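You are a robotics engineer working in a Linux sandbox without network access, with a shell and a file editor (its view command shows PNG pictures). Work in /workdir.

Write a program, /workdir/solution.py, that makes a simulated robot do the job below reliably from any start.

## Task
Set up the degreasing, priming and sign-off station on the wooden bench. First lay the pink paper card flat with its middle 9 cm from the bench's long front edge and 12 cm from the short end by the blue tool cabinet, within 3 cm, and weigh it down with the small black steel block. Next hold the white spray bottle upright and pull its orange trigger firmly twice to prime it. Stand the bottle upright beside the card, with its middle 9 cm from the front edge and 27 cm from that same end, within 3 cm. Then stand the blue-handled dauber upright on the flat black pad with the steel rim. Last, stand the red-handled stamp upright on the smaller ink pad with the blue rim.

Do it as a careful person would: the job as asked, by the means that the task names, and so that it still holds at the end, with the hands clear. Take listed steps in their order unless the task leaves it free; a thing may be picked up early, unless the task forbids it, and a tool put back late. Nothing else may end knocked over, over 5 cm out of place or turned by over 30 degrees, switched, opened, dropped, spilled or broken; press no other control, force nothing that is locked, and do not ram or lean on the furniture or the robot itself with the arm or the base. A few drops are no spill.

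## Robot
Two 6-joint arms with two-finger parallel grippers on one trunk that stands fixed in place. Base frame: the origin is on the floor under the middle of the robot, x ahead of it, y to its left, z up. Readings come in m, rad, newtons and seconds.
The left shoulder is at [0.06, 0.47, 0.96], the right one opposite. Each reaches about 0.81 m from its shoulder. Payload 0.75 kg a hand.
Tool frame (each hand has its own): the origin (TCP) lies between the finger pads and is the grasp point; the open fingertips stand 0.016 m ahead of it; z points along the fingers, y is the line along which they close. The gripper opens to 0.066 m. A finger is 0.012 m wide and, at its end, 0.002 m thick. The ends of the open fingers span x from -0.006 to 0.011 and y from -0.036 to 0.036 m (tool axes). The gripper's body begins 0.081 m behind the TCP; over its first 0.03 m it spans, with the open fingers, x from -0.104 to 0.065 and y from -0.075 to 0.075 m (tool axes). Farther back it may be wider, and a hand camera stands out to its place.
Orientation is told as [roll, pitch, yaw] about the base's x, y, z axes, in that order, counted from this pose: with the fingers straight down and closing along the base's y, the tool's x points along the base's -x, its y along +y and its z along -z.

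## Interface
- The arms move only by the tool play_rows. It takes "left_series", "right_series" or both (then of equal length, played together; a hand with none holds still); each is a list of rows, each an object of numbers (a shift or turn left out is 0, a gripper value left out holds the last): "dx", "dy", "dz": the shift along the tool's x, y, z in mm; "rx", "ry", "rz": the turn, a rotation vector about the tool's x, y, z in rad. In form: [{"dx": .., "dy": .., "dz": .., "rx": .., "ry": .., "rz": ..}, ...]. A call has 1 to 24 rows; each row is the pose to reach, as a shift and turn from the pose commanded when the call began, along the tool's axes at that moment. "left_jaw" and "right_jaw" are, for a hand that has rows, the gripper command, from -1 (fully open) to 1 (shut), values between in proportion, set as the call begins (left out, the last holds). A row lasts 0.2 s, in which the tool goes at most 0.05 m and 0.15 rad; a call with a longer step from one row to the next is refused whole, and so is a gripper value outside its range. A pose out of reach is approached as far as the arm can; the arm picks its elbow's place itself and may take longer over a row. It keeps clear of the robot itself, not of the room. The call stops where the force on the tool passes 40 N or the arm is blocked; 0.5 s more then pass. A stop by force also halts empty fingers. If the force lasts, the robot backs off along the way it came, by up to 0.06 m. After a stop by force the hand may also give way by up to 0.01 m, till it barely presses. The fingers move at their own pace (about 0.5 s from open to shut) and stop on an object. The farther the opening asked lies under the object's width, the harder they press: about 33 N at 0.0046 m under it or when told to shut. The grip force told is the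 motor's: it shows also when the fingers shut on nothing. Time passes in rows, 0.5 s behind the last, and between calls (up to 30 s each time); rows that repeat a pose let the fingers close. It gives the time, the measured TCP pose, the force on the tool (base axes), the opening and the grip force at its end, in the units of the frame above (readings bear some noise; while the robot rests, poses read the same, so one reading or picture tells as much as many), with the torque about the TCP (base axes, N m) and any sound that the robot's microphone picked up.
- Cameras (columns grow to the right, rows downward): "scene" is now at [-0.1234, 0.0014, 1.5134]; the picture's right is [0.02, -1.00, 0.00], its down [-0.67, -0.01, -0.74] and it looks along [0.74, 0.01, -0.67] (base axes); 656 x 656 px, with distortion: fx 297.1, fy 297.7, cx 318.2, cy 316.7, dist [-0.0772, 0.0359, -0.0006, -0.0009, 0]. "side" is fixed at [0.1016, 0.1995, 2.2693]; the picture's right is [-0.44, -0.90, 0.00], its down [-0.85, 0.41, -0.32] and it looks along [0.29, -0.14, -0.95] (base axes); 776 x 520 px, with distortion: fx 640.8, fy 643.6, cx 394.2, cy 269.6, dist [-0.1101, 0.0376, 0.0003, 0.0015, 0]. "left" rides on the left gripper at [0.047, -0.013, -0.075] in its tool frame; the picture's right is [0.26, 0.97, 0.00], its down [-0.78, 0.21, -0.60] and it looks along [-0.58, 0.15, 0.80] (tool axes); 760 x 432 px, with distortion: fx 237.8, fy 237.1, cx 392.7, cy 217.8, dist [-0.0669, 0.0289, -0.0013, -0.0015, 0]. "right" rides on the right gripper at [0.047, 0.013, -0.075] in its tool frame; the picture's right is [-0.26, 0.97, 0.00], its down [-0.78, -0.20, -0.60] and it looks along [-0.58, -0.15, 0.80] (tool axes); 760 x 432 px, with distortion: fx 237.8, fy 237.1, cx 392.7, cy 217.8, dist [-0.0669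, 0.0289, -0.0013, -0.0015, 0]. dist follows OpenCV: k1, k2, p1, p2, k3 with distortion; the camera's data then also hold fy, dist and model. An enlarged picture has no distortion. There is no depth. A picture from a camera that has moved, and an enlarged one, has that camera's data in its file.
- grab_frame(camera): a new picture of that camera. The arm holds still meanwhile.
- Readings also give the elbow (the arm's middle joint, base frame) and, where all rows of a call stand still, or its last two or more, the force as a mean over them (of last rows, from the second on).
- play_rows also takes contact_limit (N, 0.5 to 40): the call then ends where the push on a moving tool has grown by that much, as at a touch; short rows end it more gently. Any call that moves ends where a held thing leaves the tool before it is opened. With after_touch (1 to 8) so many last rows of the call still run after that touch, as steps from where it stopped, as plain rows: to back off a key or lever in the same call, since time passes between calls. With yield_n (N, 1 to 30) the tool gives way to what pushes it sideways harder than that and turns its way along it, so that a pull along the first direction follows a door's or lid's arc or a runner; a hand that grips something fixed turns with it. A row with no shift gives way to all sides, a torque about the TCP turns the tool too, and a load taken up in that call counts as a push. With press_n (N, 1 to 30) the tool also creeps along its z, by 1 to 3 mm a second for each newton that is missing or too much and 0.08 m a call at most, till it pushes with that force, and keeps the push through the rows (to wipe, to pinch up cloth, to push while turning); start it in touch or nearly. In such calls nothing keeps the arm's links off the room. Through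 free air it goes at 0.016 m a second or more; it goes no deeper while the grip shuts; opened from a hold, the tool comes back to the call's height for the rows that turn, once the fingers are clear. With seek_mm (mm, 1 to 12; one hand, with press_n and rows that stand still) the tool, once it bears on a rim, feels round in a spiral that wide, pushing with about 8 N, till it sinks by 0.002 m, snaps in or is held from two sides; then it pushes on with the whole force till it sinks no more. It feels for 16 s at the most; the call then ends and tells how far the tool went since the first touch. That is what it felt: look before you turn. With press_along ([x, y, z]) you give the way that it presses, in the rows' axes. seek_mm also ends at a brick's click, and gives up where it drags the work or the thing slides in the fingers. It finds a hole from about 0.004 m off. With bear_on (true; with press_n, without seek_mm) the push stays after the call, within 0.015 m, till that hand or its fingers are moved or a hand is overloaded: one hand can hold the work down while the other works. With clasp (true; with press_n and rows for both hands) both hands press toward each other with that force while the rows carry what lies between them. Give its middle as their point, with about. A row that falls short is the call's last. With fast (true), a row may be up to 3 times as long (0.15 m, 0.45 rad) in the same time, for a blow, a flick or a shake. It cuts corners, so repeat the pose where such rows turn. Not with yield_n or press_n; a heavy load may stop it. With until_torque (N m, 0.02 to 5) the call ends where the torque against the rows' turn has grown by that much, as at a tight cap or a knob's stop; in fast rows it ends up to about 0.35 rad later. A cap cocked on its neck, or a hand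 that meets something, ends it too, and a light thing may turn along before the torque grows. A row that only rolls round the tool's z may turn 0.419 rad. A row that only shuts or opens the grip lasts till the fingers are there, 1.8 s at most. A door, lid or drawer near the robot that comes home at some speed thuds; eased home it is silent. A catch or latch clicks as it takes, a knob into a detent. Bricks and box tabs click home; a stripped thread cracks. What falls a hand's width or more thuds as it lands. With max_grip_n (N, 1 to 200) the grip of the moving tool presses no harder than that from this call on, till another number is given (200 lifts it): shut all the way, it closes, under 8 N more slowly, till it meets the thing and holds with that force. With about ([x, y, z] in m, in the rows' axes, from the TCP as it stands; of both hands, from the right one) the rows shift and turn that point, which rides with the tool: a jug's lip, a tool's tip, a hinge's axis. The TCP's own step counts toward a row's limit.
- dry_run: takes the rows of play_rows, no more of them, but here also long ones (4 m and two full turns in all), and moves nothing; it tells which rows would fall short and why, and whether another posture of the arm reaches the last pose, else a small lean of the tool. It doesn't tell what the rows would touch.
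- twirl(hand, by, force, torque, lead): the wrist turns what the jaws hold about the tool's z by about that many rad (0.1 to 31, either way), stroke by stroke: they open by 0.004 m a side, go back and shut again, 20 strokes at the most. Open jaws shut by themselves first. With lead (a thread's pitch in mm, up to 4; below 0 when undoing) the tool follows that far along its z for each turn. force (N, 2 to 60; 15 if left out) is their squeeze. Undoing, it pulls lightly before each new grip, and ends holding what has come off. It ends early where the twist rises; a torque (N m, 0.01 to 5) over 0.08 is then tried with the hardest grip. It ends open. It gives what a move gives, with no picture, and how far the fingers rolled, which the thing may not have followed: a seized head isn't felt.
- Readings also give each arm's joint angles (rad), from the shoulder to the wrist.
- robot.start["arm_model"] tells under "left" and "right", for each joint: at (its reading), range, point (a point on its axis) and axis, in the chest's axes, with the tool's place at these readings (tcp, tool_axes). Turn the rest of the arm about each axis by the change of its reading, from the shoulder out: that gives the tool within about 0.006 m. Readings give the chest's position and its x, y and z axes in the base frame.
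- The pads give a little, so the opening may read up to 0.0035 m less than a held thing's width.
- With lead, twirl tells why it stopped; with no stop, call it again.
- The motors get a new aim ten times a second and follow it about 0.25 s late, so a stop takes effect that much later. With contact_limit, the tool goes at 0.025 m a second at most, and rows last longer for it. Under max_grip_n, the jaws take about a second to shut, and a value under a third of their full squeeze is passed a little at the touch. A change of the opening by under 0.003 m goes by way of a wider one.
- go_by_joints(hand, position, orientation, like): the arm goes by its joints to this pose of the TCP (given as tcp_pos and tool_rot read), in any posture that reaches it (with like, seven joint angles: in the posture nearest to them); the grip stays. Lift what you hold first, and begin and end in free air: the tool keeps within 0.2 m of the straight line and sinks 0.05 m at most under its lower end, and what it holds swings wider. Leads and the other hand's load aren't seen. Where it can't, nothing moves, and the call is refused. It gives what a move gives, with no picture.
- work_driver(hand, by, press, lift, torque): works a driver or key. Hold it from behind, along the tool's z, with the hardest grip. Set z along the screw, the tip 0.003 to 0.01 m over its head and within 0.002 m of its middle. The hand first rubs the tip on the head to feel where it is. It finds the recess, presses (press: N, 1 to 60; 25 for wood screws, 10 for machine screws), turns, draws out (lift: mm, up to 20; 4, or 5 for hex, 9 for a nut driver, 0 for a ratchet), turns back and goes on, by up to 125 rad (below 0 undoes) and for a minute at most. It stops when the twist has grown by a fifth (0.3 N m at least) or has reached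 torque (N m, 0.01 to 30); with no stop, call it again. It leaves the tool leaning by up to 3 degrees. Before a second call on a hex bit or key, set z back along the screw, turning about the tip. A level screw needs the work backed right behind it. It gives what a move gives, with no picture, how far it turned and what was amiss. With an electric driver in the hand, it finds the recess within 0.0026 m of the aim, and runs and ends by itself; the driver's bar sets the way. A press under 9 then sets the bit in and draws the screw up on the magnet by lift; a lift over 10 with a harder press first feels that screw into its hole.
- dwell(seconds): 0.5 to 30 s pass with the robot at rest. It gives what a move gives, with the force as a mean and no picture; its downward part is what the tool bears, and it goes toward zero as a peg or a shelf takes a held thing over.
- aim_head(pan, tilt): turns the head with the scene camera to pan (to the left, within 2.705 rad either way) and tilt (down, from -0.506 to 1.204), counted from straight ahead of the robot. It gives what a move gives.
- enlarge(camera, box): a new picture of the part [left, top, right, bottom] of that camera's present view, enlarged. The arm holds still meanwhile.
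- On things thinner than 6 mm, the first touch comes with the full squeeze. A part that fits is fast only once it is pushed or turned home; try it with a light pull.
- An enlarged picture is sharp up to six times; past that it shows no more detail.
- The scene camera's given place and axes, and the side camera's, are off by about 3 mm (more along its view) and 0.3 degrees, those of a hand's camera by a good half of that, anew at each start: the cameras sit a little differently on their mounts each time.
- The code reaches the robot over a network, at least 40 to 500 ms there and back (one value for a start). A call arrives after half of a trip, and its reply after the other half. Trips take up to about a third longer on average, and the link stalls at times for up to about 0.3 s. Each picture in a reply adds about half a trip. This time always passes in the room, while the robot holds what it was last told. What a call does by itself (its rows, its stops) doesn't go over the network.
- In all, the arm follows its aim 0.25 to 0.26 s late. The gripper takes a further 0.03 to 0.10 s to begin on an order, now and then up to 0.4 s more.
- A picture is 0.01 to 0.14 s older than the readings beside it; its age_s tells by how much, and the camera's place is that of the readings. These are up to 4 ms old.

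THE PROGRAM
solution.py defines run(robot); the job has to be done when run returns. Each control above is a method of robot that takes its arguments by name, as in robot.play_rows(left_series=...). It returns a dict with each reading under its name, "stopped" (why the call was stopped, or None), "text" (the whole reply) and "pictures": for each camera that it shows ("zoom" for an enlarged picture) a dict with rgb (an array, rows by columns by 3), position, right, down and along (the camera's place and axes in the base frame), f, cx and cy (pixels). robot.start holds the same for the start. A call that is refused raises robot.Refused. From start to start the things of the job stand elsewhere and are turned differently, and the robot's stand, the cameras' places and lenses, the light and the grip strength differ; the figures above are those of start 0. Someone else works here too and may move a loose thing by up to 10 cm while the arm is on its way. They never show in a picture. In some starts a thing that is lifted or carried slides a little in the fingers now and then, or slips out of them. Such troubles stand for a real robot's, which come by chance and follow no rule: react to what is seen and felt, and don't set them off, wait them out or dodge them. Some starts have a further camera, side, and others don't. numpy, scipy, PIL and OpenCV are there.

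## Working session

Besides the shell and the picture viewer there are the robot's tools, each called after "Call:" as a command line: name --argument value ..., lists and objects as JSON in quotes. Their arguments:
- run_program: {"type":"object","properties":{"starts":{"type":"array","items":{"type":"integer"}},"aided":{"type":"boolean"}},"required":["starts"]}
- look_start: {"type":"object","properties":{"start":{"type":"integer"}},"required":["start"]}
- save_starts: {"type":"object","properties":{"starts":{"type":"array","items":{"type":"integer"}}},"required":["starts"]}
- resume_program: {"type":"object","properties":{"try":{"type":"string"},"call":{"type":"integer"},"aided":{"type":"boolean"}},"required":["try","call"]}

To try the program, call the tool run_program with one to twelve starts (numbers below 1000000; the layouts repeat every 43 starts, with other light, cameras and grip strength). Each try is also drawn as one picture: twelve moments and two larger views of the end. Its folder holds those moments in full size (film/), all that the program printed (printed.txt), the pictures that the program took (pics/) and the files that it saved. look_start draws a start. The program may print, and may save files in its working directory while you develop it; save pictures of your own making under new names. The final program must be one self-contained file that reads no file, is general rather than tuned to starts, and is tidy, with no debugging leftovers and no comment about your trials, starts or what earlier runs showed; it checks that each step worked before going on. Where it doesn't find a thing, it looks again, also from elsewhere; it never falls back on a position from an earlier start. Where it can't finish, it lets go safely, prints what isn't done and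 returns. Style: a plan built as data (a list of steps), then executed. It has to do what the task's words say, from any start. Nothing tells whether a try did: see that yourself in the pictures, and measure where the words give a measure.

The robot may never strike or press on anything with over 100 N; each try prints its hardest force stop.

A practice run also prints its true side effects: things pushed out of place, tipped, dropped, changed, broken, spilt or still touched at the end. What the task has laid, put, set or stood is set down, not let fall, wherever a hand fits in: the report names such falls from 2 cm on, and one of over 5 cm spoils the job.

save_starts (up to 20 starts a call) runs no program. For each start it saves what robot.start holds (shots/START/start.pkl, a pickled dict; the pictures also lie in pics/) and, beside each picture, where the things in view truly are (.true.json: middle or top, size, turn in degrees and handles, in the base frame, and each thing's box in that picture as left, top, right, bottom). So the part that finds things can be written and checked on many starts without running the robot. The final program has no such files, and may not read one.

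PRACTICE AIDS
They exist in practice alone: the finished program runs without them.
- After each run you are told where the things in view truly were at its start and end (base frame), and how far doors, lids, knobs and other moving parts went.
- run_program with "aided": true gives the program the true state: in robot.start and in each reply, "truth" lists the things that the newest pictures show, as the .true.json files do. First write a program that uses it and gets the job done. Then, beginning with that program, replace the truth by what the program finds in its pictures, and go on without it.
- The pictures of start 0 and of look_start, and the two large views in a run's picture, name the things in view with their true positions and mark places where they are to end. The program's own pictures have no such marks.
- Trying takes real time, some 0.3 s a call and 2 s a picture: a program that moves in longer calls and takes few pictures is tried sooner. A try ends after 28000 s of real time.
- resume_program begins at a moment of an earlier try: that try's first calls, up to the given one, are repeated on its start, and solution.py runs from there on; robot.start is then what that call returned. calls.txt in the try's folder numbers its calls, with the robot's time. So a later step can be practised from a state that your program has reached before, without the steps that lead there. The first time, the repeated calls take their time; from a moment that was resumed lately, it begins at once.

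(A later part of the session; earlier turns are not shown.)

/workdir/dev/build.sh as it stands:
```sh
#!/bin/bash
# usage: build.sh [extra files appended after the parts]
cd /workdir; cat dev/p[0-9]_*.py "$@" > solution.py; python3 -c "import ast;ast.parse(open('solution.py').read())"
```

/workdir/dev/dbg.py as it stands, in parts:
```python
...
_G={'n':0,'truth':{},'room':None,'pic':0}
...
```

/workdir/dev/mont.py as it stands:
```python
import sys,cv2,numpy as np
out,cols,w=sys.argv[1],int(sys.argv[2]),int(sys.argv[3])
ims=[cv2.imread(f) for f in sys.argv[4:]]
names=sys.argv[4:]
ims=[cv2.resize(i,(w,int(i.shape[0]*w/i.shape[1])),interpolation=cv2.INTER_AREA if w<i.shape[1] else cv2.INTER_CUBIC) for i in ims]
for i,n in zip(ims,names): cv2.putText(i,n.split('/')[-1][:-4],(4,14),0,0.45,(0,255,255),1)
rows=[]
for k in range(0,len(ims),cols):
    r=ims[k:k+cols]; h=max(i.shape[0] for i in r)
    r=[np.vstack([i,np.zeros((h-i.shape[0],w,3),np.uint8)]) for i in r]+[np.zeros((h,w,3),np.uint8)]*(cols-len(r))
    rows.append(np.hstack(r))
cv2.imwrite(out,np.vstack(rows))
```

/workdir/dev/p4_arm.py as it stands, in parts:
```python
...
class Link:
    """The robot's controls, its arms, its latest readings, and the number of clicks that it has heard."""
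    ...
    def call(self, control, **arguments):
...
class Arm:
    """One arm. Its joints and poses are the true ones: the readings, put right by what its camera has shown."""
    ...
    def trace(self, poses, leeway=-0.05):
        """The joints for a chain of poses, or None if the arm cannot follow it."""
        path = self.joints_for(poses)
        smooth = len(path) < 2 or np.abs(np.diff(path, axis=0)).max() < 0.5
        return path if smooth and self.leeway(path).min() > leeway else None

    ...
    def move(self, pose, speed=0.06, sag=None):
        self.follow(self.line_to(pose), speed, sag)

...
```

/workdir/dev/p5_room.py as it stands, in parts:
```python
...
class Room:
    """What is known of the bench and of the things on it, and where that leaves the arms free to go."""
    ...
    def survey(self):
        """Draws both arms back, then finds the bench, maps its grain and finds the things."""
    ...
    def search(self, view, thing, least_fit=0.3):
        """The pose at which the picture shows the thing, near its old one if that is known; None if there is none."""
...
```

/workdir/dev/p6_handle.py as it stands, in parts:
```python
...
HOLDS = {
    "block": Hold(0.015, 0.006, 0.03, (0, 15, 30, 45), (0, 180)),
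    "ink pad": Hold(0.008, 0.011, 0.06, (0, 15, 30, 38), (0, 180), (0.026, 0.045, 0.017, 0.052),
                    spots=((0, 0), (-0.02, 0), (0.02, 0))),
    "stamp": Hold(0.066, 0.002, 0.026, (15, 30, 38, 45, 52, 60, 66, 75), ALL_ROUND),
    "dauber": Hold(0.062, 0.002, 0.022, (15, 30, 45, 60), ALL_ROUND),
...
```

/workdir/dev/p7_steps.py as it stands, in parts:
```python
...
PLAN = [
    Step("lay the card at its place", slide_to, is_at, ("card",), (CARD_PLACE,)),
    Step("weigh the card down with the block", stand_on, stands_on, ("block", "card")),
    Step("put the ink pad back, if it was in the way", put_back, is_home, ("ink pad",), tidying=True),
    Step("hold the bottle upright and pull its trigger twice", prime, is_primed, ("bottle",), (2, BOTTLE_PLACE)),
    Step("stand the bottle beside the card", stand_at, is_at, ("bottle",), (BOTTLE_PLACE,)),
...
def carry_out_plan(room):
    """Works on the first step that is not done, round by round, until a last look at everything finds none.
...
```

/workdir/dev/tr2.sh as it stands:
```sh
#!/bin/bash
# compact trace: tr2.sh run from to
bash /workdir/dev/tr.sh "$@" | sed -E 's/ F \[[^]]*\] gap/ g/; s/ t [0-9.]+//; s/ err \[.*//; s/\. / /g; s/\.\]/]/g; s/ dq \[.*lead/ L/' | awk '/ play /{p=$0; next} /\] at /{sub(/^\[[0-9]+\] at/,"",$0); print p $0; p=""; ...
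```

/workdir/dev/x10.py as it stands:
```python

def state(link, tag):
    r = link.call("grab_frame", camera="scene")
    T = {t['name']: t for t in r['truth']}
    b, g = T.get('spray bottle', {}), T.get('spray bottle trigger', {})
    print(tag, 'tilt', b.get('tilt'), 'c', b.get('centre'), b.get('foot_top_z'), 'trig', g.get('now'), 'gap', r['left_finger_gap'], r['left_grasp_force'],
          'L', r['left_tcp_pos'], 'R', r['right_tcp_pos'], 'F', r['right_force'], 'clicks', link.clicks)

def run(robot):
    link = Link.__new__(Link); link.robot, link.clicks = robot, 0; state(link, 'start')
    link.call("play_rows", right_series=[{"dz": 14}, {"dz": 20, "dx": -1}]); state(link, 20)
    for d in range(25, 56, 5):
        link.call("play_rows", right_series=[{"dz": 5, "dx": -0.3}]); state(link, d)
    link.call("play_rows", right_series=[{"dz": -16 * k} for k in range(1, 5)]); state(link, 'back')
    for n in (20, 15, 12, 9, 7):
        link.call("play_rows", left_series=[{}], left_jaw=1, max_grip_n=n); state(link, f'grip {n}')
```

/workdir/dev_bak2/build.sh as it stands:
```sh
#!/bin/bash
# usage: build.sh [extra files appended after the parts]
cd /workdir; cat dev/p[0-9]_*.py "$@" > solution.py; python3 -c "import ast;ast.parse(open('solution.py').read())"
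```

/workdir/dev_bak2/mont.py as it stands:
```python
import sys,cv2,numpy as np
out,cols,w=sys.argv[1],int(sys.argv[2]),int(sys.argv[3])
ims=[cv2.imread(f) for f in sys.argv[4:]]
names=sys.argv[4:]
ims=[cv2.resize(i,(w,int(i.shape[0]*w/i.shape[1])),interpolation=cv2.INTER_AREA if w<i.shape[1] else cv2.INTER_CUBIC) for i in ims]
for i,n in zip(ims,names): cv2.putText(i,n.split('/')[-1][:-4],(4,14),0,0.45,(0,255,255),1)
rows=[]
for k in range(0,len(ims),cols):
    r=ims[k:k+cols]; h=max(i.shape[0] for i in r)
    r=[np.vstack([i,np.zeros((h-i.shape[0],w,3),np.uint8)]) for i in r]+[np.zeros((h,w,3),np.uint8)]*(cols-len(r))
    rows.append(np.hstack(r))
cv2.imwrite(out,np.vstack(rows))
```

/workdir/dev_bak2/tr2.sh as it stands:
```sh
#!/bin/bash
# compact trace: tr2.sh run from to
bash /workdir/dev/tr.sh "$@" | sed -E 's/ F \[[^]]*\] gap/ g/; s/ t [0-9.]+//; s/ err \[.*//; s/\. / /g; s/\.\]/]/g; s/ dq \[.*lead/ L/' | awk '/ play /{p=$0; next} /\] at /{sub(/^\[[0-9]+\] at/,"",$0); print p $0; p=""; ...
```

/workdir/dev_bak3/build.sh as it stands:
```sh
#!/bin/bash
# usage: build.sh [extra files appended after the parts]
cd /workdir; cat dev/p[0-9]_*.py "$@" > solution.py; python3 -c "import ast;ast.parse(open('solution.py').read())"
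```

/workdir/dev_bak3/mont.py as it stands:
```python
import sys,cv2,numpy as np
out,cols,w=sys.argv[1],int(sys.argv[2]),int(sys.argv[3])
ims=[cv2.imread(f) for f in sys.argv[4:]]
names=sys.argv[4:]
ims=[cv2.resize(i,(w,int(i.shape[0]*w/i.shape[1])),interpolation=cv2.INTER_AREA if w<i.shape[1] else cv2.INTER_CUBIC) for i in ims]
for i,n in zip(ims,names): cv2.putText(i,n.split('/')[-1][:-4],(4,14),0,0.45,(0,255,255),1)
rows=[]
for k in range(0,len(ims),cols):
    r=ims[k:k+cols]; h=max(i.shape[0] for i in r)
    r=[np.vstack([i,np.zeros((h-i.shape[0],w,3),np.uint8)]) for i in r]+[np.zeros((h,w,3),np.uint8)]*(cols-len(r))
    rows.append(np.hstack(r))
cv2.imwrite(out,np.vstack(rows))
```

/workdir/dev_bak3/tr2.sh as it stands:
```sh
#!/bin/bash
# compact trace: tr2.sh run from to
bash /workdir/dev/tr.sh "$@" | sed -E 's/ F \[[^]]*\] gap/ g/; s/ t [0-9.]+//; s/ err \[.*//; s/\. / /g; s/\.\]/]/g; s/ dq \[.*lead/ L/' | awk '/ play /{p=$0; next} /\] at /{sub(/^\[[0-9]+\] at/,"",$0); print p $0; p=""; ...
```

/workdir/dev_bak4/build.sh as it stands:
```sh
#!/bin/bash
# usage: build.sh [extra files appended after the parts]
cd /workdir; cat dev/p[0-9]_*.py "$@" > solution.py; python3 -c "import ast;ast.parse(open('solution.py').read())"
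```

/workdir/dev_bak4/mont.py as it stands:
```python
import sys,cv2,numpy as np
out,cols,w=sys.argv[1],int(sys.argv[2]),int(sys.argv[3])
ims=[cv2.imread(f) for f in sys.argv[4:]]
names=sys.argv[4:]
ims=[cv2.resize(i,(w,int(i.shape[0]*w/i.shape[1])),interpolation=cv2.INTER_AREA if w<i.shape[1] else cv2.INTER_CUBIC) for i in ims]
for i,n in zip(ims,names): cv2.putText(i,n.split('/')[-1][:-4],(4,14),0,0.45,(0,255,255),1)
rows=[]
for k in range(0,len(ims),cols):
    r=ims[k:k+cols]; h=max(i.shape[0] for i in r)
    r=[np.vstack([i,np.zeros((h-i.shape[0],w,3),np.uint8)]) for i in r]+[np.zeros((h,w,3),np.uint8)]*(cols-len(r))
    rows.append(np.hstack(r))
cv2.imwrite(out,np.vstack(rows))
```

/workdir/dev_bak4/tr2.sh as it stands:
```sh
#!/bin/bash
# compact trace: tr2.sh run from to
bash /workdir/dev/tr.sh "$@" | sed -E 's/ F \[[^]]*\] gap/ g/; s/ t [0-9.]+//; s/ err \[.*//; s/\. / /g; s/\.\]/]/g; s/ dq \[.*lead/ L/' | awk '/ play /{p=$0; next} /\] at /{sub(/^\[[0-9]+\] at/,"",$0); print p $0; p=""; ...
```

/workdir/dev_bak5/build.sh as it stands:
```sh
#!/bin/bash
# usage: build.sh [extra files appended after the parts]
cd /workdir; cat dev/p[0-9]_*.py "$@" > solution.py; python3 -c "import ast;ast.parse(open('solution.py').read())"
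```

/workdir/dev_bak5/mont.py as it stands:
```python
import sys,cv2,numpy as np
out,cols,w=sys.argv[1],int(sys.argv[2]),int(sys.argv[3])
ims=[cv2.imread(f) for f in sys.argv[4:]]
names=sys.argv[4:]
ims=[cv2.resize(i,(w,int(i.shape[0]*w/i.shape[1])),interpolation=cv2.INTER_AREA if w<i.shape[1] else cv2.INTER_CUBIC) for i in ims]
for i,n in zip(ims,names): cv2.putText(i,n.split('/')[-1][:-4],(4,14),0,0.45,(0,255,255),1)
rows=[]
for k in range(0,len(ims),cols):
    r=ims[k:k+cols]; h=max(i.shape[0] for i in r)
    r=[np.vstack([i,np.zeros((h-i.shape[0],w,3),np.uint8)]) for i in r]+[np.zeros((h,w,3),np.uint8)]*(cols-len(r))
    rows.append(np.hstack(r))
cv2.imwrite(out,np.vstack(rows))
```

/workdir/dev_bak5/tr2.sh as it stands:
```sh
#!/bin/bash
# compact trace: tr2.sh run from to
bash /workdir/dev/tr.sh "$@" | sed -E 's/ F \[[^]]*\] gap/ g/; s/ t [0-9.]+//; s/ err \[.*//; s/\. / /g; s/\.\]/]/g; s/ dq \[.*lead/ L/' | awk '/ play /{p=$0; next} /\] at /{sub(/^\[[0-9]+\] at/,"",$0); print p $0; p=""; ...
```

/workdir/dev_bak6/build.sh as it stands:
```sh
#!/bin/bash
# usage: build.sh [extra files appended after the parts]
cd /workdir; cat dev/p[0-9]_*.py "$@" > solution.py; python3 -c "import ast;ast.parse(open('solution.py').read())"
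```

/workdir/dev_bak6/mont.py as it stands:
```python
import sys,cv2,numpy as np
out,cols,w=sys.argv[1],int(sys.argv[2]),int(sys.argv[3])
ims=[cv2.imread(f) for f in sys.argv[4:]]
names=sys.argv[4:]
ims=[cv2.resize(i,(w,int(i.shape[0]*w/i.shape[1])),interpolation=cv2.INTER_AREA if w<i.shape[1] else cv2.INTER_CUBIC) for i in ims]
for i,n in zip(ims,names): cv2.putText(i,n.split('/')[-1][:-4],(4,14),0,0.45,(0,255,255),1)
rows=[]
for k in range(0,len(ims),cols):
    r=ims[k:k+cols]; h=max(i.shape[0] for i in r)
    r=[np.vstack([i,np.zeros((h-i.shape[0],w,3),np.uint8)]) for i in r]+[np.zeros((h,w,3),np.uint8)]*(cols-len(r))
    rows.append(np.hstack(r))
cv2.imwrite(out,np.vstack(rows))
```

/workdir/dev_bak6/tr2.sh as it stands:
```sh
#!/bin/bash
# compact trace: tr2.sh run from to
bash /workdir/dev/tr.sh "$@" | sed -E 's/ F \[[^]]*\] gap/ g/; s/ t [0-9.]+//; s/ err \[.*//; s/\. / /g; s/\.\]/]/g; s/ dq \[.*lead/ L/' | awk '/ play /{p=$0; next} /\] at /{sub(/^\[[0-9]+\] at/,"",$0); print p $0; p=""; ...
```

Call:
resume_program --try "047_start246" --call 142 --aided true

```text
start 246: the program crashed; ended at 183 s after 1 calls; force stops 0; side effects: spray is still touched; spray does not stay where it was left; picture: runs/049_start246/film.png
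truly, at the start (base frame, m): index card middle [0.43, -0.243, 0.901], turned -180.0 degrees; fitting bench top top [0.73, 0.75, 0.9], turned -90.0 degrees; setting block middle [0.419, -0.429, 0.912], turned -149.0 degrees; spray bottle middle [0.404, -0.086, 1.035], turned 90.0 degrees; spray bottle trigger middle [0.404, -0.122, 1.125], turned to -0.0 degrees (shut 0.0, open 20.0); primer dauber middle [0.442, 0.313, 0.942], turned -180.0 degrees; primer pad middle [0.492, 0.078, 0.909], turned -43.0 degrees; rubber stamp middle [0.527, -0.38, 0.939], turned 61.0 degrees; ink pad middle [0.616, -0.198, 0.907], turned 54.0 degrees; plastic cup middle [0.5, 0.46, 0.95], turned -180.0 degrees; kitchen scale tare button middle [0.464, 0.625, 0.919], slid to -0.0 (shut 0.0, open 0.002); adhesive nozzle middle [0.64, 0.405, 0.93], turned -180.0 degrees; kitchen scale middle [0.55, 0.68, 0.909], turned -90.0 degrees; adhesive nozzle middle [0.67, 0.485, 0.93], turned -180.0 degrees; sponge middle [0.7, 0.3, 0.916]; adhesive nozzle middle [0.745, 0.43, 0.93], turned -180.0 degrees
truly, at the end (base frame, m): index card middle [0.461, -0.307, 0.901], turned 179.0 degrees; fitting bench top top [0.73, 0.75, 0.9], turned -90.0 degrees; setting block middle [0.47, -0.309, 0.915], turned -121.0 degrees; spray bottle middle [0.427, -0.122, 1.064], turned 95.0 degrees; spray bottle trigger middle [0.43, -0.158, 1.154], turned to -0.0 degrees (shut 0.0, open 20.0); primer dauber middle [0.442, 0.313, 0.942], turned -180.0 degrees; primer pad middle [0.492, 0.078, 0.909], turned -43.0 degrees; rubber stamp middle [0.583, -0.388, 0.939], turned 65.0 degrees; ink pad middle [0.616, -0.198, 0.907], turned 54.0 degrees; warming oven door middle [0.711, -0.234, 1.215], turned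 to 0.0 degrees (shut 0.0, open 110.0); warming oven heat dial middle [0.694, -0.34, 0.972], turned to -0.0 degrees (shut 0.0, open 270.0); measuring jug middle [0.68, 0.14, 0.972], turned 20.0 degrees; right fitting bench drawer middle [0.597, 0.011, 0.777], slid to 0.0 (shut 0.0, open 0.465)
truly, parts that move: spray bottle trigger turns from 0 (shut) to 20 (open) degrees: -0 at the start, -0 to -0 on the way, -0 at the end; kitchen scale tare button slides from 0 (shut) to 2 (open) mm: -0 at the start, -0 to -0 on the way, -0 at the end; warming oven door turns from 0 (shut) to 110 (open) degrees: 0 at the start, 0 to 0 on the way, 0 at the end; warming oven heat dial turns from 0 (shut) to 270 (open) degrees: -0 at the start, -0 to -0 on the way, -0 at the end; right fitting bench drawer slides from 0 (shut) to 465 (open) mm: 0 at the start, 0 to 0 on the way, 0 at the end
Traceback (most recent call last):
  File "solution.py", line 2005, in run
    link = Link.__new__(Link); link.robot, link.clicks = robot, 0; state(link, 'start')
                                                                   ~~~~~^^^^^^^^^^^^^^^
  File "solution.py", line 2001, in state
    print(tag, 'tilt', b.get('tilt'), 'c', b.get('centre'), b.get('foot_top_z'), 'trig', g.get('now'), 'gap', r['left_finger_gap'], r['left_grasp_force'],
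                                                                                                              ~^^^^^^^^^^^^^^^^^^^
KeyError: 'left_finger_gap'
```

```bash
cd /workdir; python3 - <<'EOF'
s=open('dev/x10.py').read()
s=s.replace("    b, g = T.get","    r = link.readings\n    b, g = T.get").replace("state(link, 'start')","link.call('dwell', seconds=0.5); state(link, 'start')")
open('dev/x10.py','w').write(s)
EOF
bash dev/build.sh dev/x10.py
```

```text
(no output)
```

Call:
resume_program --try "047_start246" --call 142 --aided true

```text
start 246: the program ran to its end; ended at 199 s after 30 calls; force stops 0; side effects: spray trigger was pressed out of turn; spray is still touched; picture: runs/050_start246/film.png
truly, at the start (base frame, m): index card middle [0.43, -0.243, 0.901], turned -180.0 degrees; fitting bench top top [0.73, 0.75, 0.9], turned -90.0 degrees; setting block middle [0.419, -0.429, 0.912], turned -149.0 degrees; spray bottle middle [0.404, -0.086, 1.035], turned 90.0 degrees; spray bottle trigger middle [0.404, -0.122, 1.125], turned to -0.0 degrees (shut 0.0, open 20.0); primer dauber middle [0.442, 0.313, 0.942], turned -180.0 degrees; primer pad middle [0.492, 0.078, 0.909], turned -43.0 degrees; rubber stamp middle [0.527, -0.38, 0.939], turned 61.0 degrees; ink pad middle [0.616, -0.198, 0.907], turned 54.0 degrees; plastic cup middle [0.5, 0.46, 0.95], turned -180.0 degrees; kitchen scale tare button middle [0.464, 0.625, 0.919], slid to -0.0 (shut 0.0, open 0.002); adhesive nozzle middle [0.64, 0.405, 0.93], turned -180.0 degrees; kitchen scale middle [0.55, 0.68, 0.909], turned -90.0 degrees; adhesive nozzle middle [0.67, 0.485, 0.93], turned -180.0 degrees; sponge middle [0.7, 0.3, 0.916]; adhesive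 nozzle middle [0.745, 0.43, 0.93], turned -180.0 degrees
truly, at the end (base frame, m): index card middle [0.461, -0.307, 0.901], turned 179.0 degrees; fitting bench top top [0.73, 0.75, 0.9], turned -90.0 degrees; setting block middle [0.47, -0.309, 0.915], turned -121.0 degrees; spray bottle middle [0.427, -0.119, 1.053], turned 90.0 degrees; spray bottle trigger middle [0.427, -0.156, 1.144], turned to -0.0 degrees (shut 0.0, open 20.0); primer dauber middle [0.442, 0.313, 0.942], turned -180.0 degrees; primer pad middle [0.492, 0.078, 0.909], turned -43.0 degrees; rubber stamp middle [0.583, -0.388, 0.939], turned 65.0 degrees; ink pad middle [0.616, -0.198, 0.907], turned 54.0 degrees; warming oven door middle [0.711, -0.234, 1.215], turned to 0.0 degrees (shut 0.0, open 110.0); warming oven heat dial middle [0.694, -0.34, 0.972], turned to -0.0 degrees (shut 0.0, open 270.0); measuring jug middle [0.68, 0.14, 0.972], turned 20.0 degrees; right fitting bench drawer middle [0.597, 0.011, 0.777], slid to 0.0 (shut 0.0, open 0.465)
truly, parts that move: spray bottle trigger turns from 0 (shut) to 20 (open) degrees: -0 at the start, -0 to 20 on the way, -0 at the end; kitchen scale tare button slides from 0 (shut) to 2 (open) mm: -0 at the start, -0 to -0 on the way, -0 at the end; warming oven door turns from 0 (shut) to 110 (open) degrees: 0 at the start, 0 to 0 on the way, 0 at the end; warming oven heat dial turns from 0 (shut) to 270 (open) degrees: -0 at the start, -0 to -0 on the way, -0 at the end; right fitting bench drawer slides from 0 (shut) to 465 (open) mm: 0 at the start, 0 to 0 on the way, 0 at the end
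start tilt 1 c [0.427, -0.122, 1.064] [0.928, 1.199] trig -0.0 gap 0.0277 31.6 L [0.4147, -0.1276, 1.1109] R [0.4285, -0.1833, 1.1331] F [6.1, -0.3, 4.2] clicks 0
20 tilt 9 c [0.431, -0.127, 1.063] [0.921, 1.206] trig 2.7 gap 0.0272 32.3 L [0.4169, -0.1263, 1.1108] R [0.4285, -0.1694, 1.1343] F [-1.7, -8.0, 3.7] clicks 0
25 tilt 12 c [0.433, -0.129, 1.063] [0.919, 1.207] trig 6.2 gap 0.0272 32.2 L [0.4179, -0.1259, 1.1103] R [0.4283, -0.1649, 1.135] F [-1.9, -8.9, 4.2] clicks 0
30 tilt 14 c [0.434, -0.13, 1.063] [0.918, 1.208] trig 9.3 gap 0.0271 32.1 L [0.4187, -0.1254, 1.1101] R [0.4281, -0.1613, 1.1344] F [-3.4, -9.3, 4.0] clicks 0
35 tilt 17 c [0.435, -0.131, 1.063] [0.917, 1.209] trig 12.8 gap 0.0269 31.8 L [0.4196, -0.125, 1.1098] R [0.428, -0.1567, 1.1331] F [-4.5, -11.9, 1.8] clicks 1
40 tilt 19 c [0.437, -0.132, 1.063] [0.916, 1.21] trig 15.8 gap 0.027 31.8 L [0.4205, -0.1245, 1.1094] R [0.4278, -0.153, 1.1319] F [-7.4, -13.1, 2.3] clicks 1
45 tilt 20 c [0.438, -0.132, 1.063] [0.916, 1.21] trig 19.4 gap 0.0269 31.7 L [0.4212, -0.1239, 1.1094] R [0.428, -0.1491, 1.13] F [-10.9, -15.5, -0.2] clicks 1
50 tilt 22 c [0.44, -0.132, 1.063] [0.915, 1.211] trig 20.0 gap 0.0269 31.9 L [0.4235, -0.1226, 1.1088] R [0.4289, -0.1457, 1.1297] F [-10.5, -17.6, 0.3] clicks 1
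55 tilt 22 c [0.442, -0.131, 1.063] [0.915, 1.211] trig 20.0 gap 0.0269 31.4 L [0.4253, -0.1216, 1.1086] R [0.4309, -0.1444, 1.1297] F [-7.8, -19.5, 0.4] clicks 1
back tilt 1 c [0.428, -0.119, 1.058] [0.922, 1.194] trig -0.0 gap 0.0263 32.6 L [0.4158, -0.1275, 1.108] R [0.4335, -0.1884, 1.1236] F [14.8, 4.1, 0.7] clicks 1
grip 20 tilt 1 c [0.428, -0.119, 1.058] [0.922, 1.194] trig -0.0 gap 0.0266 19.4 L [0.4156, -0.1276, 1.1079] R [0.4331, -0.1892, 1.1235] F [10.3, 5.0, 0.6] clicks 1
grip 15 tilt 1 c [0.428, -0.119, 1.058] [0.922, 1.194] trig -0.0 gap 0.0267 16.4 L [0.4155, -0.1277, 1.1077] R [0.433, -0.1893, 1.1236] F [9.6, 4.1, -1.3] clicks 1
grip 12 tilt 1 c [0.428, -0.119, 1.058] [0.922, 1.194] trig -0.0 gap 0.0267 12.7 L [0.4159, -0.1277, 1.1078] R [0.4329, -0.1894, 1.1236] F [9.2, 3.0, -1.3] clicks 1
grip 9 tilt 0 c [0.427, -0.119, 1.053] [0.918, 1.189] trig -0.0 gap 0.0261 8.5 L [0.4158, -0.1279, 1.1077] R [0.4327, -0.1895, 1.1236] F [11.2, 3.8, -0.7] clicks 1
grip 7 tilt 0 c [0.427, -0.119, 1.053] [0.918, 1.189] trig -0.0 gap 0.0261 8.7 L [0.4158, -0.1279, 1.1077] R [0.4327, -0.1896, 1.1237] F [9.4, 4.2, -0.8] clicks 1
```

```bash
cd /workdir; cat > dev/x10.py <<'EOF'

def state(link, tag, pic=False):
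    r = link.call("enlarge", camera="scene", box=[300, 270, 440, 410]) if pic else link.call("grab_frame", camera="scene")
    T = {t['name']: t for t in r['truth']}
    b, g = T.get('spray bottle', {}), T.get('spray bottle trigger', {})
    r = link.readings
    print(tag, 'tilt', b.get('tilt'), b.get('foot_top_z'), 'trig', g.get('now'), 'gap', r['left_finger_gap'], r['left_grasp_force'],
          'Lz', r['left_tcp_pos'][2], 'R', r['right_tcp_pos'], 'clicks', link.clicks)

def push(link, a, b, depth=55):
    link.call("play_rows", right_series=[{"dx": a}, {"dx": a}])
    link.call("play_rows", right_series=[{"dz": depth * k / 4, "dx": (b - a) * k / 4} for k in range(1, 5)]); state(link, f'in {a} {b}', True)
    link.call("play_rows", right_series=[{"dz": -depth * k / 4, "dx": (a - b) * k / 4} for k in range(1, 5)] + [{"dz": -depth - 6, "dx": -b}, {"dz": -depth, "dx": -b}]); state(link, '   out')

def run(robot):
    link = Link.__new__(Link); link.robot, link.clicks = robot, 0; link.call('dwell', seconds=0.5); state(link, 'start', True)
    for a, b in (12, -8), (12, 4), (6, -14), (6, -3), (0, -3):
        push(link, a, b)
EOF
bash dev/build.sh dev/x10.py
```

```text
(no output)
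```

Call:
resume_program --try "047_start246" --call 142 --aided true

```text
start 246: the program ran to its end; ended at 206 s after 27 calls; force stops 0; side effects: spray is still touched; picture: runs/051_start246/film.png
truly, at the start (base frame, m): index card middle [0.43, -0.243, 0.901], turned -180.0 degrees; fitting bench top top [0.73, 0.75, 0.9], turned -90.0 degrees; setting block middle [0.419, -0.429, 0.912], turned -149.0 degrees; spray bottle middle [0.404, -0.086, 1.035], turned 90.0 degrees; spray bottle trigger middle [0.404, -0.122, 1.125], turned to -0.0 degrees (shut 0.0, open 20.0); primer dauber middle [0.442, 0.313, 0.942], turned -180.0 degrees; primer pad middle [0.492, 0.078, 0.909], turned -43.0 degrees; rubber stamp middle [0.527, -0.38, 0.939], turned 61.0 degrees; ink pad middle [0.616, -0.198, 0.907], turned 54.0 degrees; plastic cup middle [0.5, 0.46, 0.95], turned -180.0 degrees; kitchen scale tare button middle [0.464, 0.625, 0.919], slid to -0.0 (shut 0.0, open 0.002); adhesive nozzle middle [0.64, 0.405, 0.93], turned -180.0 degrees; kitchen scale middle [0.55, 0.68, 0.909], turned -90.0 degrees; adhesive nozzle middle [0.67, 0.485, 0.93], turned -180.0 degrees; sponge middle [0.7, 0.3, 0.916]; adhesive nozzle middle [0.745, 0.43, 0.93], turned -180.0 degrees
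truly, at the end (base frame, m): index card middle [0.461, -0.307, 0.901], turned 179.0 degrees; fitting bench top top [0.73, 0.75, 0.9], turned -90.0 degrees; setting block middle [0.47, -0.309, 0.915], turned -121.0 degrees; spray bottle middle [0.429, -0.124, 1.054], turned 92.0 degrees; spray bottle trigger middle [0.427, -0.149, 1.149], turned to -0.0 degrees (shut 0.0, open 20.0); primer dauber middle [0.442, 0.313, 0.942], turned -180.0 degrees; primer pad middle [0.492, 0.078, 0.909], turned -43.0 degrees; rubber stamp middle [0.583, -0.388, 0.939], turned 65.0 degrees; ink pad middle [0.616, -0.198, 0.907], turned 54.0 degrees; warming oven door middle [0.711, -0.234, 1.215], turned to 0.0 degrees (shut 0.0, open 110.0); warming oven heat dial middle [0.694, -0.34, 0.972], turned to -0.0 degrees (shut 0.0, open 270.0); measuring jug middle [0.68, 0.14, 0.972], turned 20.0 degrees; right fitting bench drawer middle [0.597, 0.011, 0.777], slid to 0.0 (shut 0.0, open 0.465)
truly, parts that move: spray bottle trigger turns from 0 (shut) to 20 (open) degrees: -0 at the start, -0 to 20 on the way, -0 at the end; kitchen scale tare button slides from 0 (shut) to 2 (open) mm: -0 at the start, -0 to -0 on the way, -0 at the end; warming oven door turns from 0 (shut) to 110 (open) degrees: 0 at the start, 0 to 0 on the way, 0 at the end; warming oven heat dial turns from 0 (shut) to 270 (open) degrees: -0 at the start, -0 to -0 on the way, -0 at the end; right fitting bench drawer slides from 0 (shut) to 465 (open) mm: 0 at the start, 0 to 0 on the way, 0 at the end
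start tilt 1 [0.928, 1.199] trig -0.0 gap 0.0277 31.6 Lz 1.1109 R [0.4285, -0.1833, 1.1331] clicks 0
in 12 -8 tilt 22 [0.914, 1.209] trig 20.0 gap 0.0268 32.1 Lz 1.1081 R [0.4325, -0.1444, 1.1336] clicks 1
   out tilt 3 [0.918, 1.194] trig -0.0 gap 0.0261 32.1 Lz 1.1072 R [0.4317, -0.1824, 1.1267] clicks 1
in 12 4 tilt 11 [0.912, 1.2] trig 20.0 gap 0.026 31.4 Lz 1.1068 R [0.438, -0.1507, 1.1355] clicks 2
   out tilt 4 [0.916, 1.193] trig -0.0 gap 0.0261 32.0 Lz 1.1066 R [0.4318, -0.1833, 1.1303] clicks 2
in 6 -14 tilt 9 [0.912, 1.197] trig 19.3 gap 0.0258 31.6 Lz 1.1066 R [0.4371, -0.149, 1.123] clicks 3
   out tilt 5 [0.914, 1.194] trig -0.0 gap 0.0261 31.7 Lz 1.1063 R [0.4322, -0.1829, 1.1254] clicks 3
in 6 -3 tilt 8 [0.912, 1.197] trig 20.0 gap 0.0263 31.7 Lz 1.1067 R [0.438, -0.1508, 1.1245] clicks 4
   out tilt 6 [0.914, 1.194] trig -0.0 gap 0.0258 31.7 Lz 1.1064 R [0.4323, -0.1826, 1.126] clicks 4
in 0 -3 tilt 8 [0.913, 1.197] trig 20.0 gap 0.026 32.0 Lz 1.1065 R [0.4388, -0.1505, 1.1237] clicks 5
   out tilt 8 [0.913, 1.196] trig -0.0 gap 0.026 31.9 Lz 1.1064 R [0.4326, -0.1823, 1.1246] clicks 5
```

```bash
cd /workdir/runs/051_start246/pics; ls *zoom.png | tail -6; python3 /workdir/dev/mont.py /workdir/m.png 3 520 $(ls *zoom.png | tail -6 | head -3)
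```

```text
172_zoom.png
175_zoom.png
180_zoom.png
185_zoom.png
190_zoom.png
195_zoom.png
```

View /workdir/m.png

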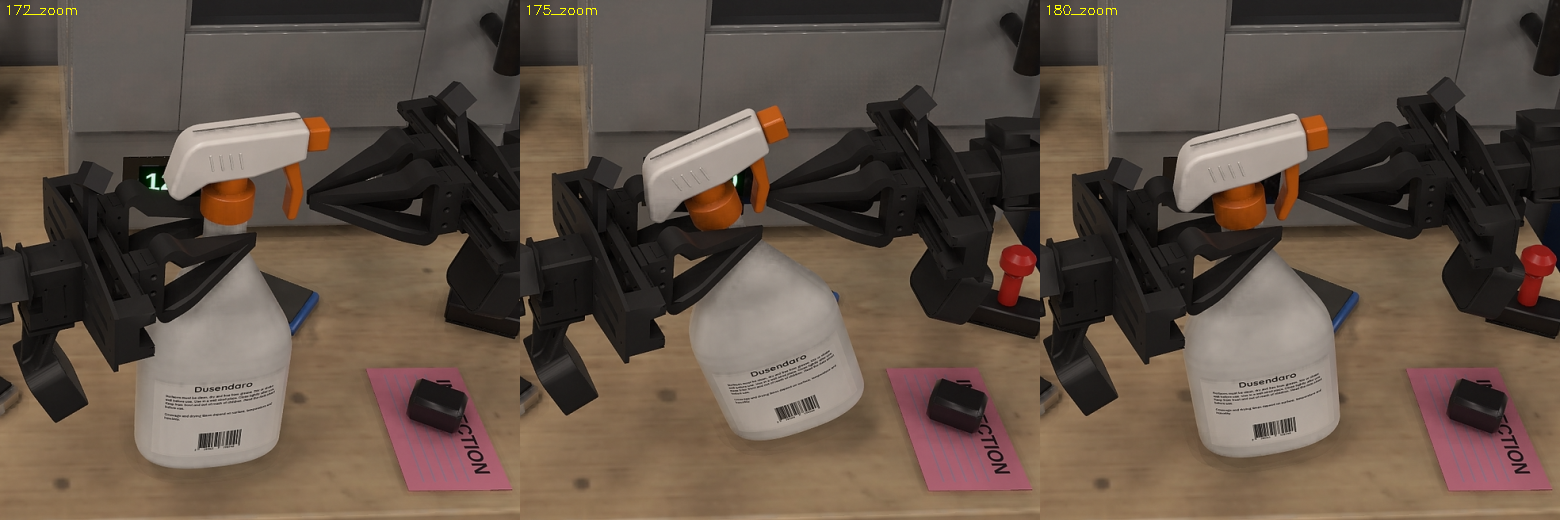

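```bash
cd /workdir; grep -l 'slid down' runs/*/printed.txt | tr '\n' ' '; echo; cat > dev/t51.py <<'EOF'
import re,glob,collections
H=collections.Counter()
for f in sorted(glob.glob('/workdir/runs/0[0-4]*/trace.txt')):
    L=open(f).read().split('\n')
    idx=[i for i,l in enumerate(L) if 'trigger moved' in l]
    if not idx: continue
    pushes=[]
    for i in idx:
        if i+2<len(L) and re.search(r'play r [45] ',L[i+1]) and 'gap 0.00' in L[i+1]: pushes.append('click' in L[i+1])
    ch=[l for l in L[:idx[0]] if 'choose bottle' in l and 'NONE' not in l][-1]
    H[round((int(ch.split()[5])+90)/10)*10]+=1
    if not all(pushes): print(f.split('/')[-2],pushes,' '.join(ch.split()[3:8]),[re.search(r'moved (\[.*?\])',L[j]).group(1) for j in idx][:5])
print(sorted(H.items()))
EOF
python3 dev/t51.py | cut -c1-260
```

```text
runs/030_start153/printed.txt runs/037_start183/printed.txt runs/042_start90/printed.txt runs/045_start230/printed.txt 
[(-10, 3), (0, 43), (10, 20), (20, 42), (30, 14)]
```

```bash
cd /workdir; for f in runs/0[0-4]*/trace.txt; do n=$(grep -c click $f); if grep -q 'pull its trigger' $f && [ $n -ne 2 ]; then echo "$f $n"; fi; done | head -20; grep -c click runs/02[789]*/trace.txt | tr '\n' ' '; for f in runs/0*/solution.py; do grep -l blocks_trigger $f; done | head -1; ls runs | grep -E '^02[5-9]' | tr '\n' ' '
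```

```text
runs/019_start3/trace.txt 0
runs/019_start9/trace.txt 0
runs/029_start124/trace.txt:2 runs/029_start127/trace.txt:2 runs/029_start143/trace.txt:2 runs/029_start144/trace.txt:2 runs/029_start145/trace.txt:2 runs/029_start146/trace.txt:2 runs/029_start147/trace.txt:2 runs/029_start34/trace.txt:2 runs/029_start124/solution.py
025_start121 025_start122 025_start123 025_start124 025_start126 025_start128 025_start130 025_start131 025_start132 025_start133 025_start135 025_start81 026_start124 026_start125 026_start127 026_start129 026_start134 026_start136 026_start137 026_start138 026_start139 026_start140 026_start141 026_start142 027_start124 028_start124 029_start124 029_start127 029_start143 029_start144 029_start145 029_start146 029_start147 029_start34 
```

```bash
cd /workdir; n=$(grep -n 'pull its trigger' runs/026_start124/trace.txt | head -1 | sed -E 's/.*\[([0-9]+)\].*/\1/'); bash dev/tr2.sh 026_start124 $((n+12)) $((n+42)) | cut -c1-150; tail -12 runs/027_start124/printed.txt | cut -c1-200; tail -12 runs/028_start124/printed.txt | cut -c1-200; ls runs/028_start124/pics | tail -5
```

```text
[121] look left UNMATCHED fix [0 0 0] [0 0 0]
[121] hand bottle seen (0.94, 0.63) moved [-1.1 -0.5] -4 true [2.7 6.7]
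[122] play l 3 g 0.055 0.0  [494.9 53.8 189.6] miss [-0.5 -0.7 -1.4] [0.2 -0 -0.1] L [4 12 -13 -6 -7 -4]
[123] look left UNMATCHED fix [0 0 0] [0 0 0]
[123] hand bottle seen (0.95, 0.53) moved [-0.5 -0.2] 0 true [2.2 6.5]
[124] play l 2 g 0.055 0.0  [505.8 36.7 191.3] miss [0.5 0.7 0.3] [0.1 -0.1 0.1] L [6 13 -13 -4 -5 -4]
[126] play l 6 g 0.0279 23.1  [514.1 27.5 212.2] miss [0 -3 -3.3] [0.3 0.1 -0.5] L [3 -18 -18 19 9 -19]
[127] play l 6 g 0.0247 23.3  [526.6 -62.8 222] miss [-0.5 1.8 6.5] [-0.5 -0.4 -0.1] L [6 -8 -20 15 4 -16]
[129] play r 19 g 0.066 0.1  [520.9 -189.3 236.7] miss [-5.4 11.8 -7.9] [-1.4 1 1.6] L [7 7 -10 -0 -9 5]
[130] look right fix [4.4 -5.9 -1.7] [-0.3 -0.6 -1.4]
[131] play r 3 g 0.066 0.2  [527.2 -165.6 240.7] miss [0.3 0.7 -0.5] [-0 0.5 -0.1] L [6 6 -10 -1 -6 -2]
[132] look right fix [-0.7 -0.1 -0.7] [0.1 -0 -0.1]
[132] trigger moved [-2.4 0 -7.5] z 23.0 [(1, None, [0.919, 1.192]), (None, -0.0, None)]
[134] play r 2 g 0.0038 0.1  [525.8 -152 232.1] miss [-0.6 -0.7 -0.2] [-0.1 -0.3 -0.1] L [6 10 -12 0 -4 -5]
[135] trigger moved [0 0 0.5] z 23.5 [(1, None, [0.919, 1.191]), (None, -0.0, None)]
[136] play r 2 g 0.0038 0.1  [526.9 -138.1 231.2] miss [0.5 0.2 -0.3] [0 0 0.1] L [6 6 -6 1 -6 2]
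[137] trigger moved [0 0 -0.5] z 23.0 [(1, None, [0.919, 1.191]), (None, -0.0, None)]
[138] play r 4 g 0.0037 0.0 {'heard': 'click'} [543.2 -107.6 226.5] miss [17 -24 3.7] [0.4 -0.1 -2.8] L [56 13 -10 -4 -9 3]
[139] play r 6 g 0.0039 0.2  [525 -152.7 234.1] miss [-1.4 -1.4 1.8] [0.1 -0.5 0] L [2 -32 2 -10 -0 2]
[140] play r 2 g 0.0039 0.1  [528.3 -150.1 228.2] miss [0.1 1 -2.9] [-0.1 0.5 0.4] L [7 5 -8 -8 -6 4]
[141] play r 2 g 0.0039 0.0  [529 -151.8 234.3] miss [0.8 -0.7 3.2] [0.1 -0.6 -0.3] L [2 -36 10 1 -9 -1]
[142] play r 2 g 0.0039 0.0  [526.6 -150.1 232] miss [-1.6 1 1] [-0.2 0.4 0] L [5 -4 8 -6 0 -3]
[143] trigger moved [-0.4 -0 -0.5] z 21.5 [(1, None, [0.917, 1.19]), (None, -0.0, None)]
[144] play r 2 g 0.0039 0.1  [530.4 -137.3 226.4] miss [2 0.9 -3] [0.1 0.2 -0.2] L [4 7 -7 0 -3 -8]
[145] play r 2 g 0.0039 0.1  [527.7 -139.6 230.5] miss [-0.7 -1.5 1.2] [-0.3 0.1 0.3] L [1 -36 7 -2 -1 -7]
[146] trigger moved [0 0 0] z 21.5 [(1, None, [0.917, 1.19]), (None, -0.0, None)]
[147] play r 4 g 0.0036 0.0 {'heard': 'click'} [545.5 -106.3 226.6] miss [18 -22.9 5.4] [0.7 -0.2 -3] L [55 15 -3 -4 -6 -5]
[148] play r 6 g 0.0041 0.0  [528 -150.9 230.4] miss [-0.6 0.2 -0.1] [0.2 -0.5 -0.1] L [0 -33 5 -8 2 -1]
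[149] play r 3 g 0.0041 0.0  [530.4 -186 232.9] miss [0.1 -0.3 0.2] [-0.1 0.2 0] L [1 -32 7 -5 0 1]
[150] play r 19 g 0.0041 0.0  [271.4 -533.9 253.4] miss [-2.6 -1.2 -2.8] [0.9 -0.2 0.4] L [34 -4 -7 -32 4 25]
[150] DONE True {'bottle': [90.0, 280.0]}
[150] STEP stand the bottle beside the card
[151] play l 6 g 0.0251 22.7  [528.5 -62.2 202.6] miss [-1 3.3 8.6] [-1.3 -0.4 -0.1] L [4 17 15 -8 -7 -6]
[('spray bottle', None, 4, [0.518, -0.066, 1.055]), ('spray bottle trigger', -0.0, None, [0.52, -0.108, 1.143])]
[('spray bottle', None, 4, [0.518, -0.066, 1.055]), ('spray bottle trigger', -0.0, None, [0.52, -0.108, 1.143])]
[('spray bottle', None, 4, [0.534, -0.052, 1.054]), ('spray bottle trigger', 10.5, None, [0.538, -0.09, 1.142])]
[('spray bottle', None, 4, [0.535, -0.052, 1.054]), ('spray bottle trigger', 10.5, None, [0.539, -0.09, 1.142])]
169_left.png
170_scene.json
170_scene.png
171_zoom.json
171_zoom.png
```

```bash
cd /workdir; python3 - <<'EOF'
s=open('dev/x10.py').read()
s=s.split("def run")[0]+'''def run(robot):
    link = Link.__new__(Link); link.robot, link.clicks = robot, 0; link.call('dwell', seconds=0.5); state(link, 'start', True)
    for n in 14, 10, 7, 5, 200:
        link.call("play_rows", left_series=[{}], left_jaw=1, max_grip_n=n); state(link, f'grip {n}', True); print(link.readings['time'])
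'''
open('dev/x11.py','w').write(s)
EOF
bash dev/build.sh dev/x11.py
```

```text
(no output)
```

Call:
resume_program --try "046_start246" --call 111 --aided true

```text
start 246: the program ran to its end; ended at 154 s after 12 calls; force stops 0; side effects: spray is still touched; picture: runs/052_start246/film.png
truly, at the start (base frame, m): index card middle [0.43, -0.243, 0.901], turned -180.0 degrees; fitting bench top top [0.73, 0.75, 0.9], turned -90.0 degrees; setting block middle [0.419, -0.429, 0.912], turned -149.0 degrees; spray bottle middle [0.404, -0.086, 1.035], turned 90.0 degrees; spray bottle trigger middle [0.404, -0.122, 1.125], turned to -0.0 degrees (shut 0.0, open 20.0); primer dauber middle [0.442, 0.313, 0.942], turned -180.0 degrees; primer pad middle [0.492, 0.078, 0.909], turned -43.0 degrees; rubber stamp middle [0.527, -0.38, 0.939], turned 61.0 degrees; ink pad middle [0.616, -0.198, 0.907], turned 54.0 degrees; plastic cup middle [0.5, 0.46, 0.95], turned -180.0 degrees; kitchen scale tare button middle [0.464, 0.625, 0.919], slid to -0.0 (shut 0.0, open 0.002); adhesive nozzle middle [0.64, 0.405, 0.93], turned -180.0 degrees; kitchen scale middle [0.55, 0.68, 0.909], turned -90.0 degrees; adhesive nozzle middle [0.67, 0.485, 0.93], turned -180.0 degrees; sponge middle [0.7, 0.3, 0.916]; adhesive nozzle middle [0.745, 0.43, 0.93], turned -180.0 degrees
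truly, at the end (base frame, m): index card middle [0.474, -0.308, 0.901], turned -180.0 degrees; fitting bench top top [0.73, 0.75, 0.9], turned -90.0 degrees; setting block middle [0.477, -0.306, 0.915], turned -120.0 degrees; spray bottle middle [0.426, -0.104, 1.057], turned 89.0 degrees; spray bottle trigger middle [0.426, -0.152, 1.142], turned to -0.0 degrees (shut 0.0, open 20.0); primer dauber middle [0.442, 0.313, 0.942], turned -180.0 degrees; primer pad middle [0.492, 0.078, 0.909], turned -43.0 degrees; rubber stamp middle [0.584, -0.386, 0.939], turned 65.0 degrees; ink pad middle [0.616, -0.198, 0.907], turned 54.0 degrees; warming oven door middle [0.711, -0.234, 1.215], turned to 0.0 degrees (shut 0.0, open 110.0); warming oven heat dial middle [0.694, -0.34, 0.972], turned to -0.0 degrees (shut 0.0, open 270.0); measuring jug middle [0.68, 0.14, 0.972], turned 20.0 degrees; right fitting bench drawer middle [0.597, 0.011, 0.777], slid to 0.0 (shut 0.0, open 0.465)
truly, parts that move: spray bottle trigger turns from 0 (shut) to 20 (open) degrees: -0 at the start, -0 to 20 on the way, -0 at the end; kitchen scale tare button slides from 0 (shut) to 2 (open) mm: -0 at the start, -0 to -0 on the way, -0 at the end; warming oven door turns from 0 (shut) to 110 (open) degrees: 0 at the start, 0 to 0 on the way, 0 at the end; warming oven heat dial turns from 0 (shut) to 270 (open) degrees: -0 at the start, -0 to -0 on the way, -0 at the end; right fitting bench drawer slides from 0 (shut) to 465 (open) mm: 0 at the start, 0 to 0 on the way, 0 at the end
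start tilt 23 [0.918, 1.214] trig -0.0 gap 0.0268 31.6 Lz 1.1107 R [0.2715, -0.5424, 1.1448] clicks 0
grip 14 tilt 7 [0.917, 1.199] trig -0.0 gap 0.0248 11.0 Lz 1.1108 R [0.2712, -0.5424, 1.1446] clicks 0
150.3
grip 10 tilt 7 [0.917, 1.199] trig -0.0 gap 0.0248 11.6 Lz 1.1108 R [0.2711, -0.5424, 1.1445] clicks 0
151.2
grip 7 tilt 7 [0.918, 1.199] trig -0.0 gap 0.0248 6.3 Lz 1.1114 R [0.271, -0.5424, 1.1444] clicks 0
152.0
grip 5 tilt 7 [0.918, 1.199] trig -0.0 gap 0.0248 6.5 Lz 1.1113 R [0.2707, -0.5424, 1.1443] clicks 0
152.8
grip 200 tilt 7 [0.916, 1.198] trig -0.0 gap 0.0244 30.1 Lz 1.1099 R [0.2706, -0.5424, 1.1442] clicks 0
153.7
```

```bash
cd /workdir; cat > dev/x12.py <<'EOF'

HEIGHTS = (0.194, 0.198, 0.201)
def blocks_trigger(grip): return False
def _tilt(link):
    T = {t['name']: t for t in link.call("grab_frame", camera="scene")['truth']}
    return T.get('spray bottle', {}).get('tilt'), T.get('spray bottle trigger', {}).get('now')
_p2 = Arm.play
def _peak(self, path, speed=0.2, sag=None):
    r = _p2(self, path, speed, sag)
    if speed == 0.08:
        _G['row'].append('in %s/%s' % _tilt(self.link)); _G['out'] = True
    elif _G.pop('out', False):
        _G['row'].append('out %s g%.1f' % (_tilt(self.link)[0], 1000 * self.link.arms['left'].gap))
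    return r
Arm.play = _peak
_pick = pick_up
def pick_up(room, thing, move):
    _pick(room, thing, move)
    if thing.tall: _G['row'].append('slant %.0f g%.1f F%.0f' % (np.degrees(np.arccos(move.arm.grip.R[0, 2])), 1000 * move.arm.gap, room.link.readings['left_grasp_force']))
PLAN[:] = PLAN[3:5]
def run(robot):
    room = Room(robot); room.survey()
    import io, contextlib
    for height in room.random.permutation(HEIGHTS) if False else np.roll(HEIGHTS, int(abs(robot.start['left_tcp_pos'][0]) * 1e4)):
        HOLDS['bottle'].height = height; room.pulls = 0; _G['row'] = [height]
        with contextlib.redirect_stdout(io.StringIO()):
            try: carry_out_plan(room)
            except Trouble as e: _G['row'].append(str(e))
        print(*_G['row'], dict(room.setbacks) or '', sep=' | ')
EOF
bash dev/build.sh dev/dbg.py dev/x12.py
```

```text
(no output)
```

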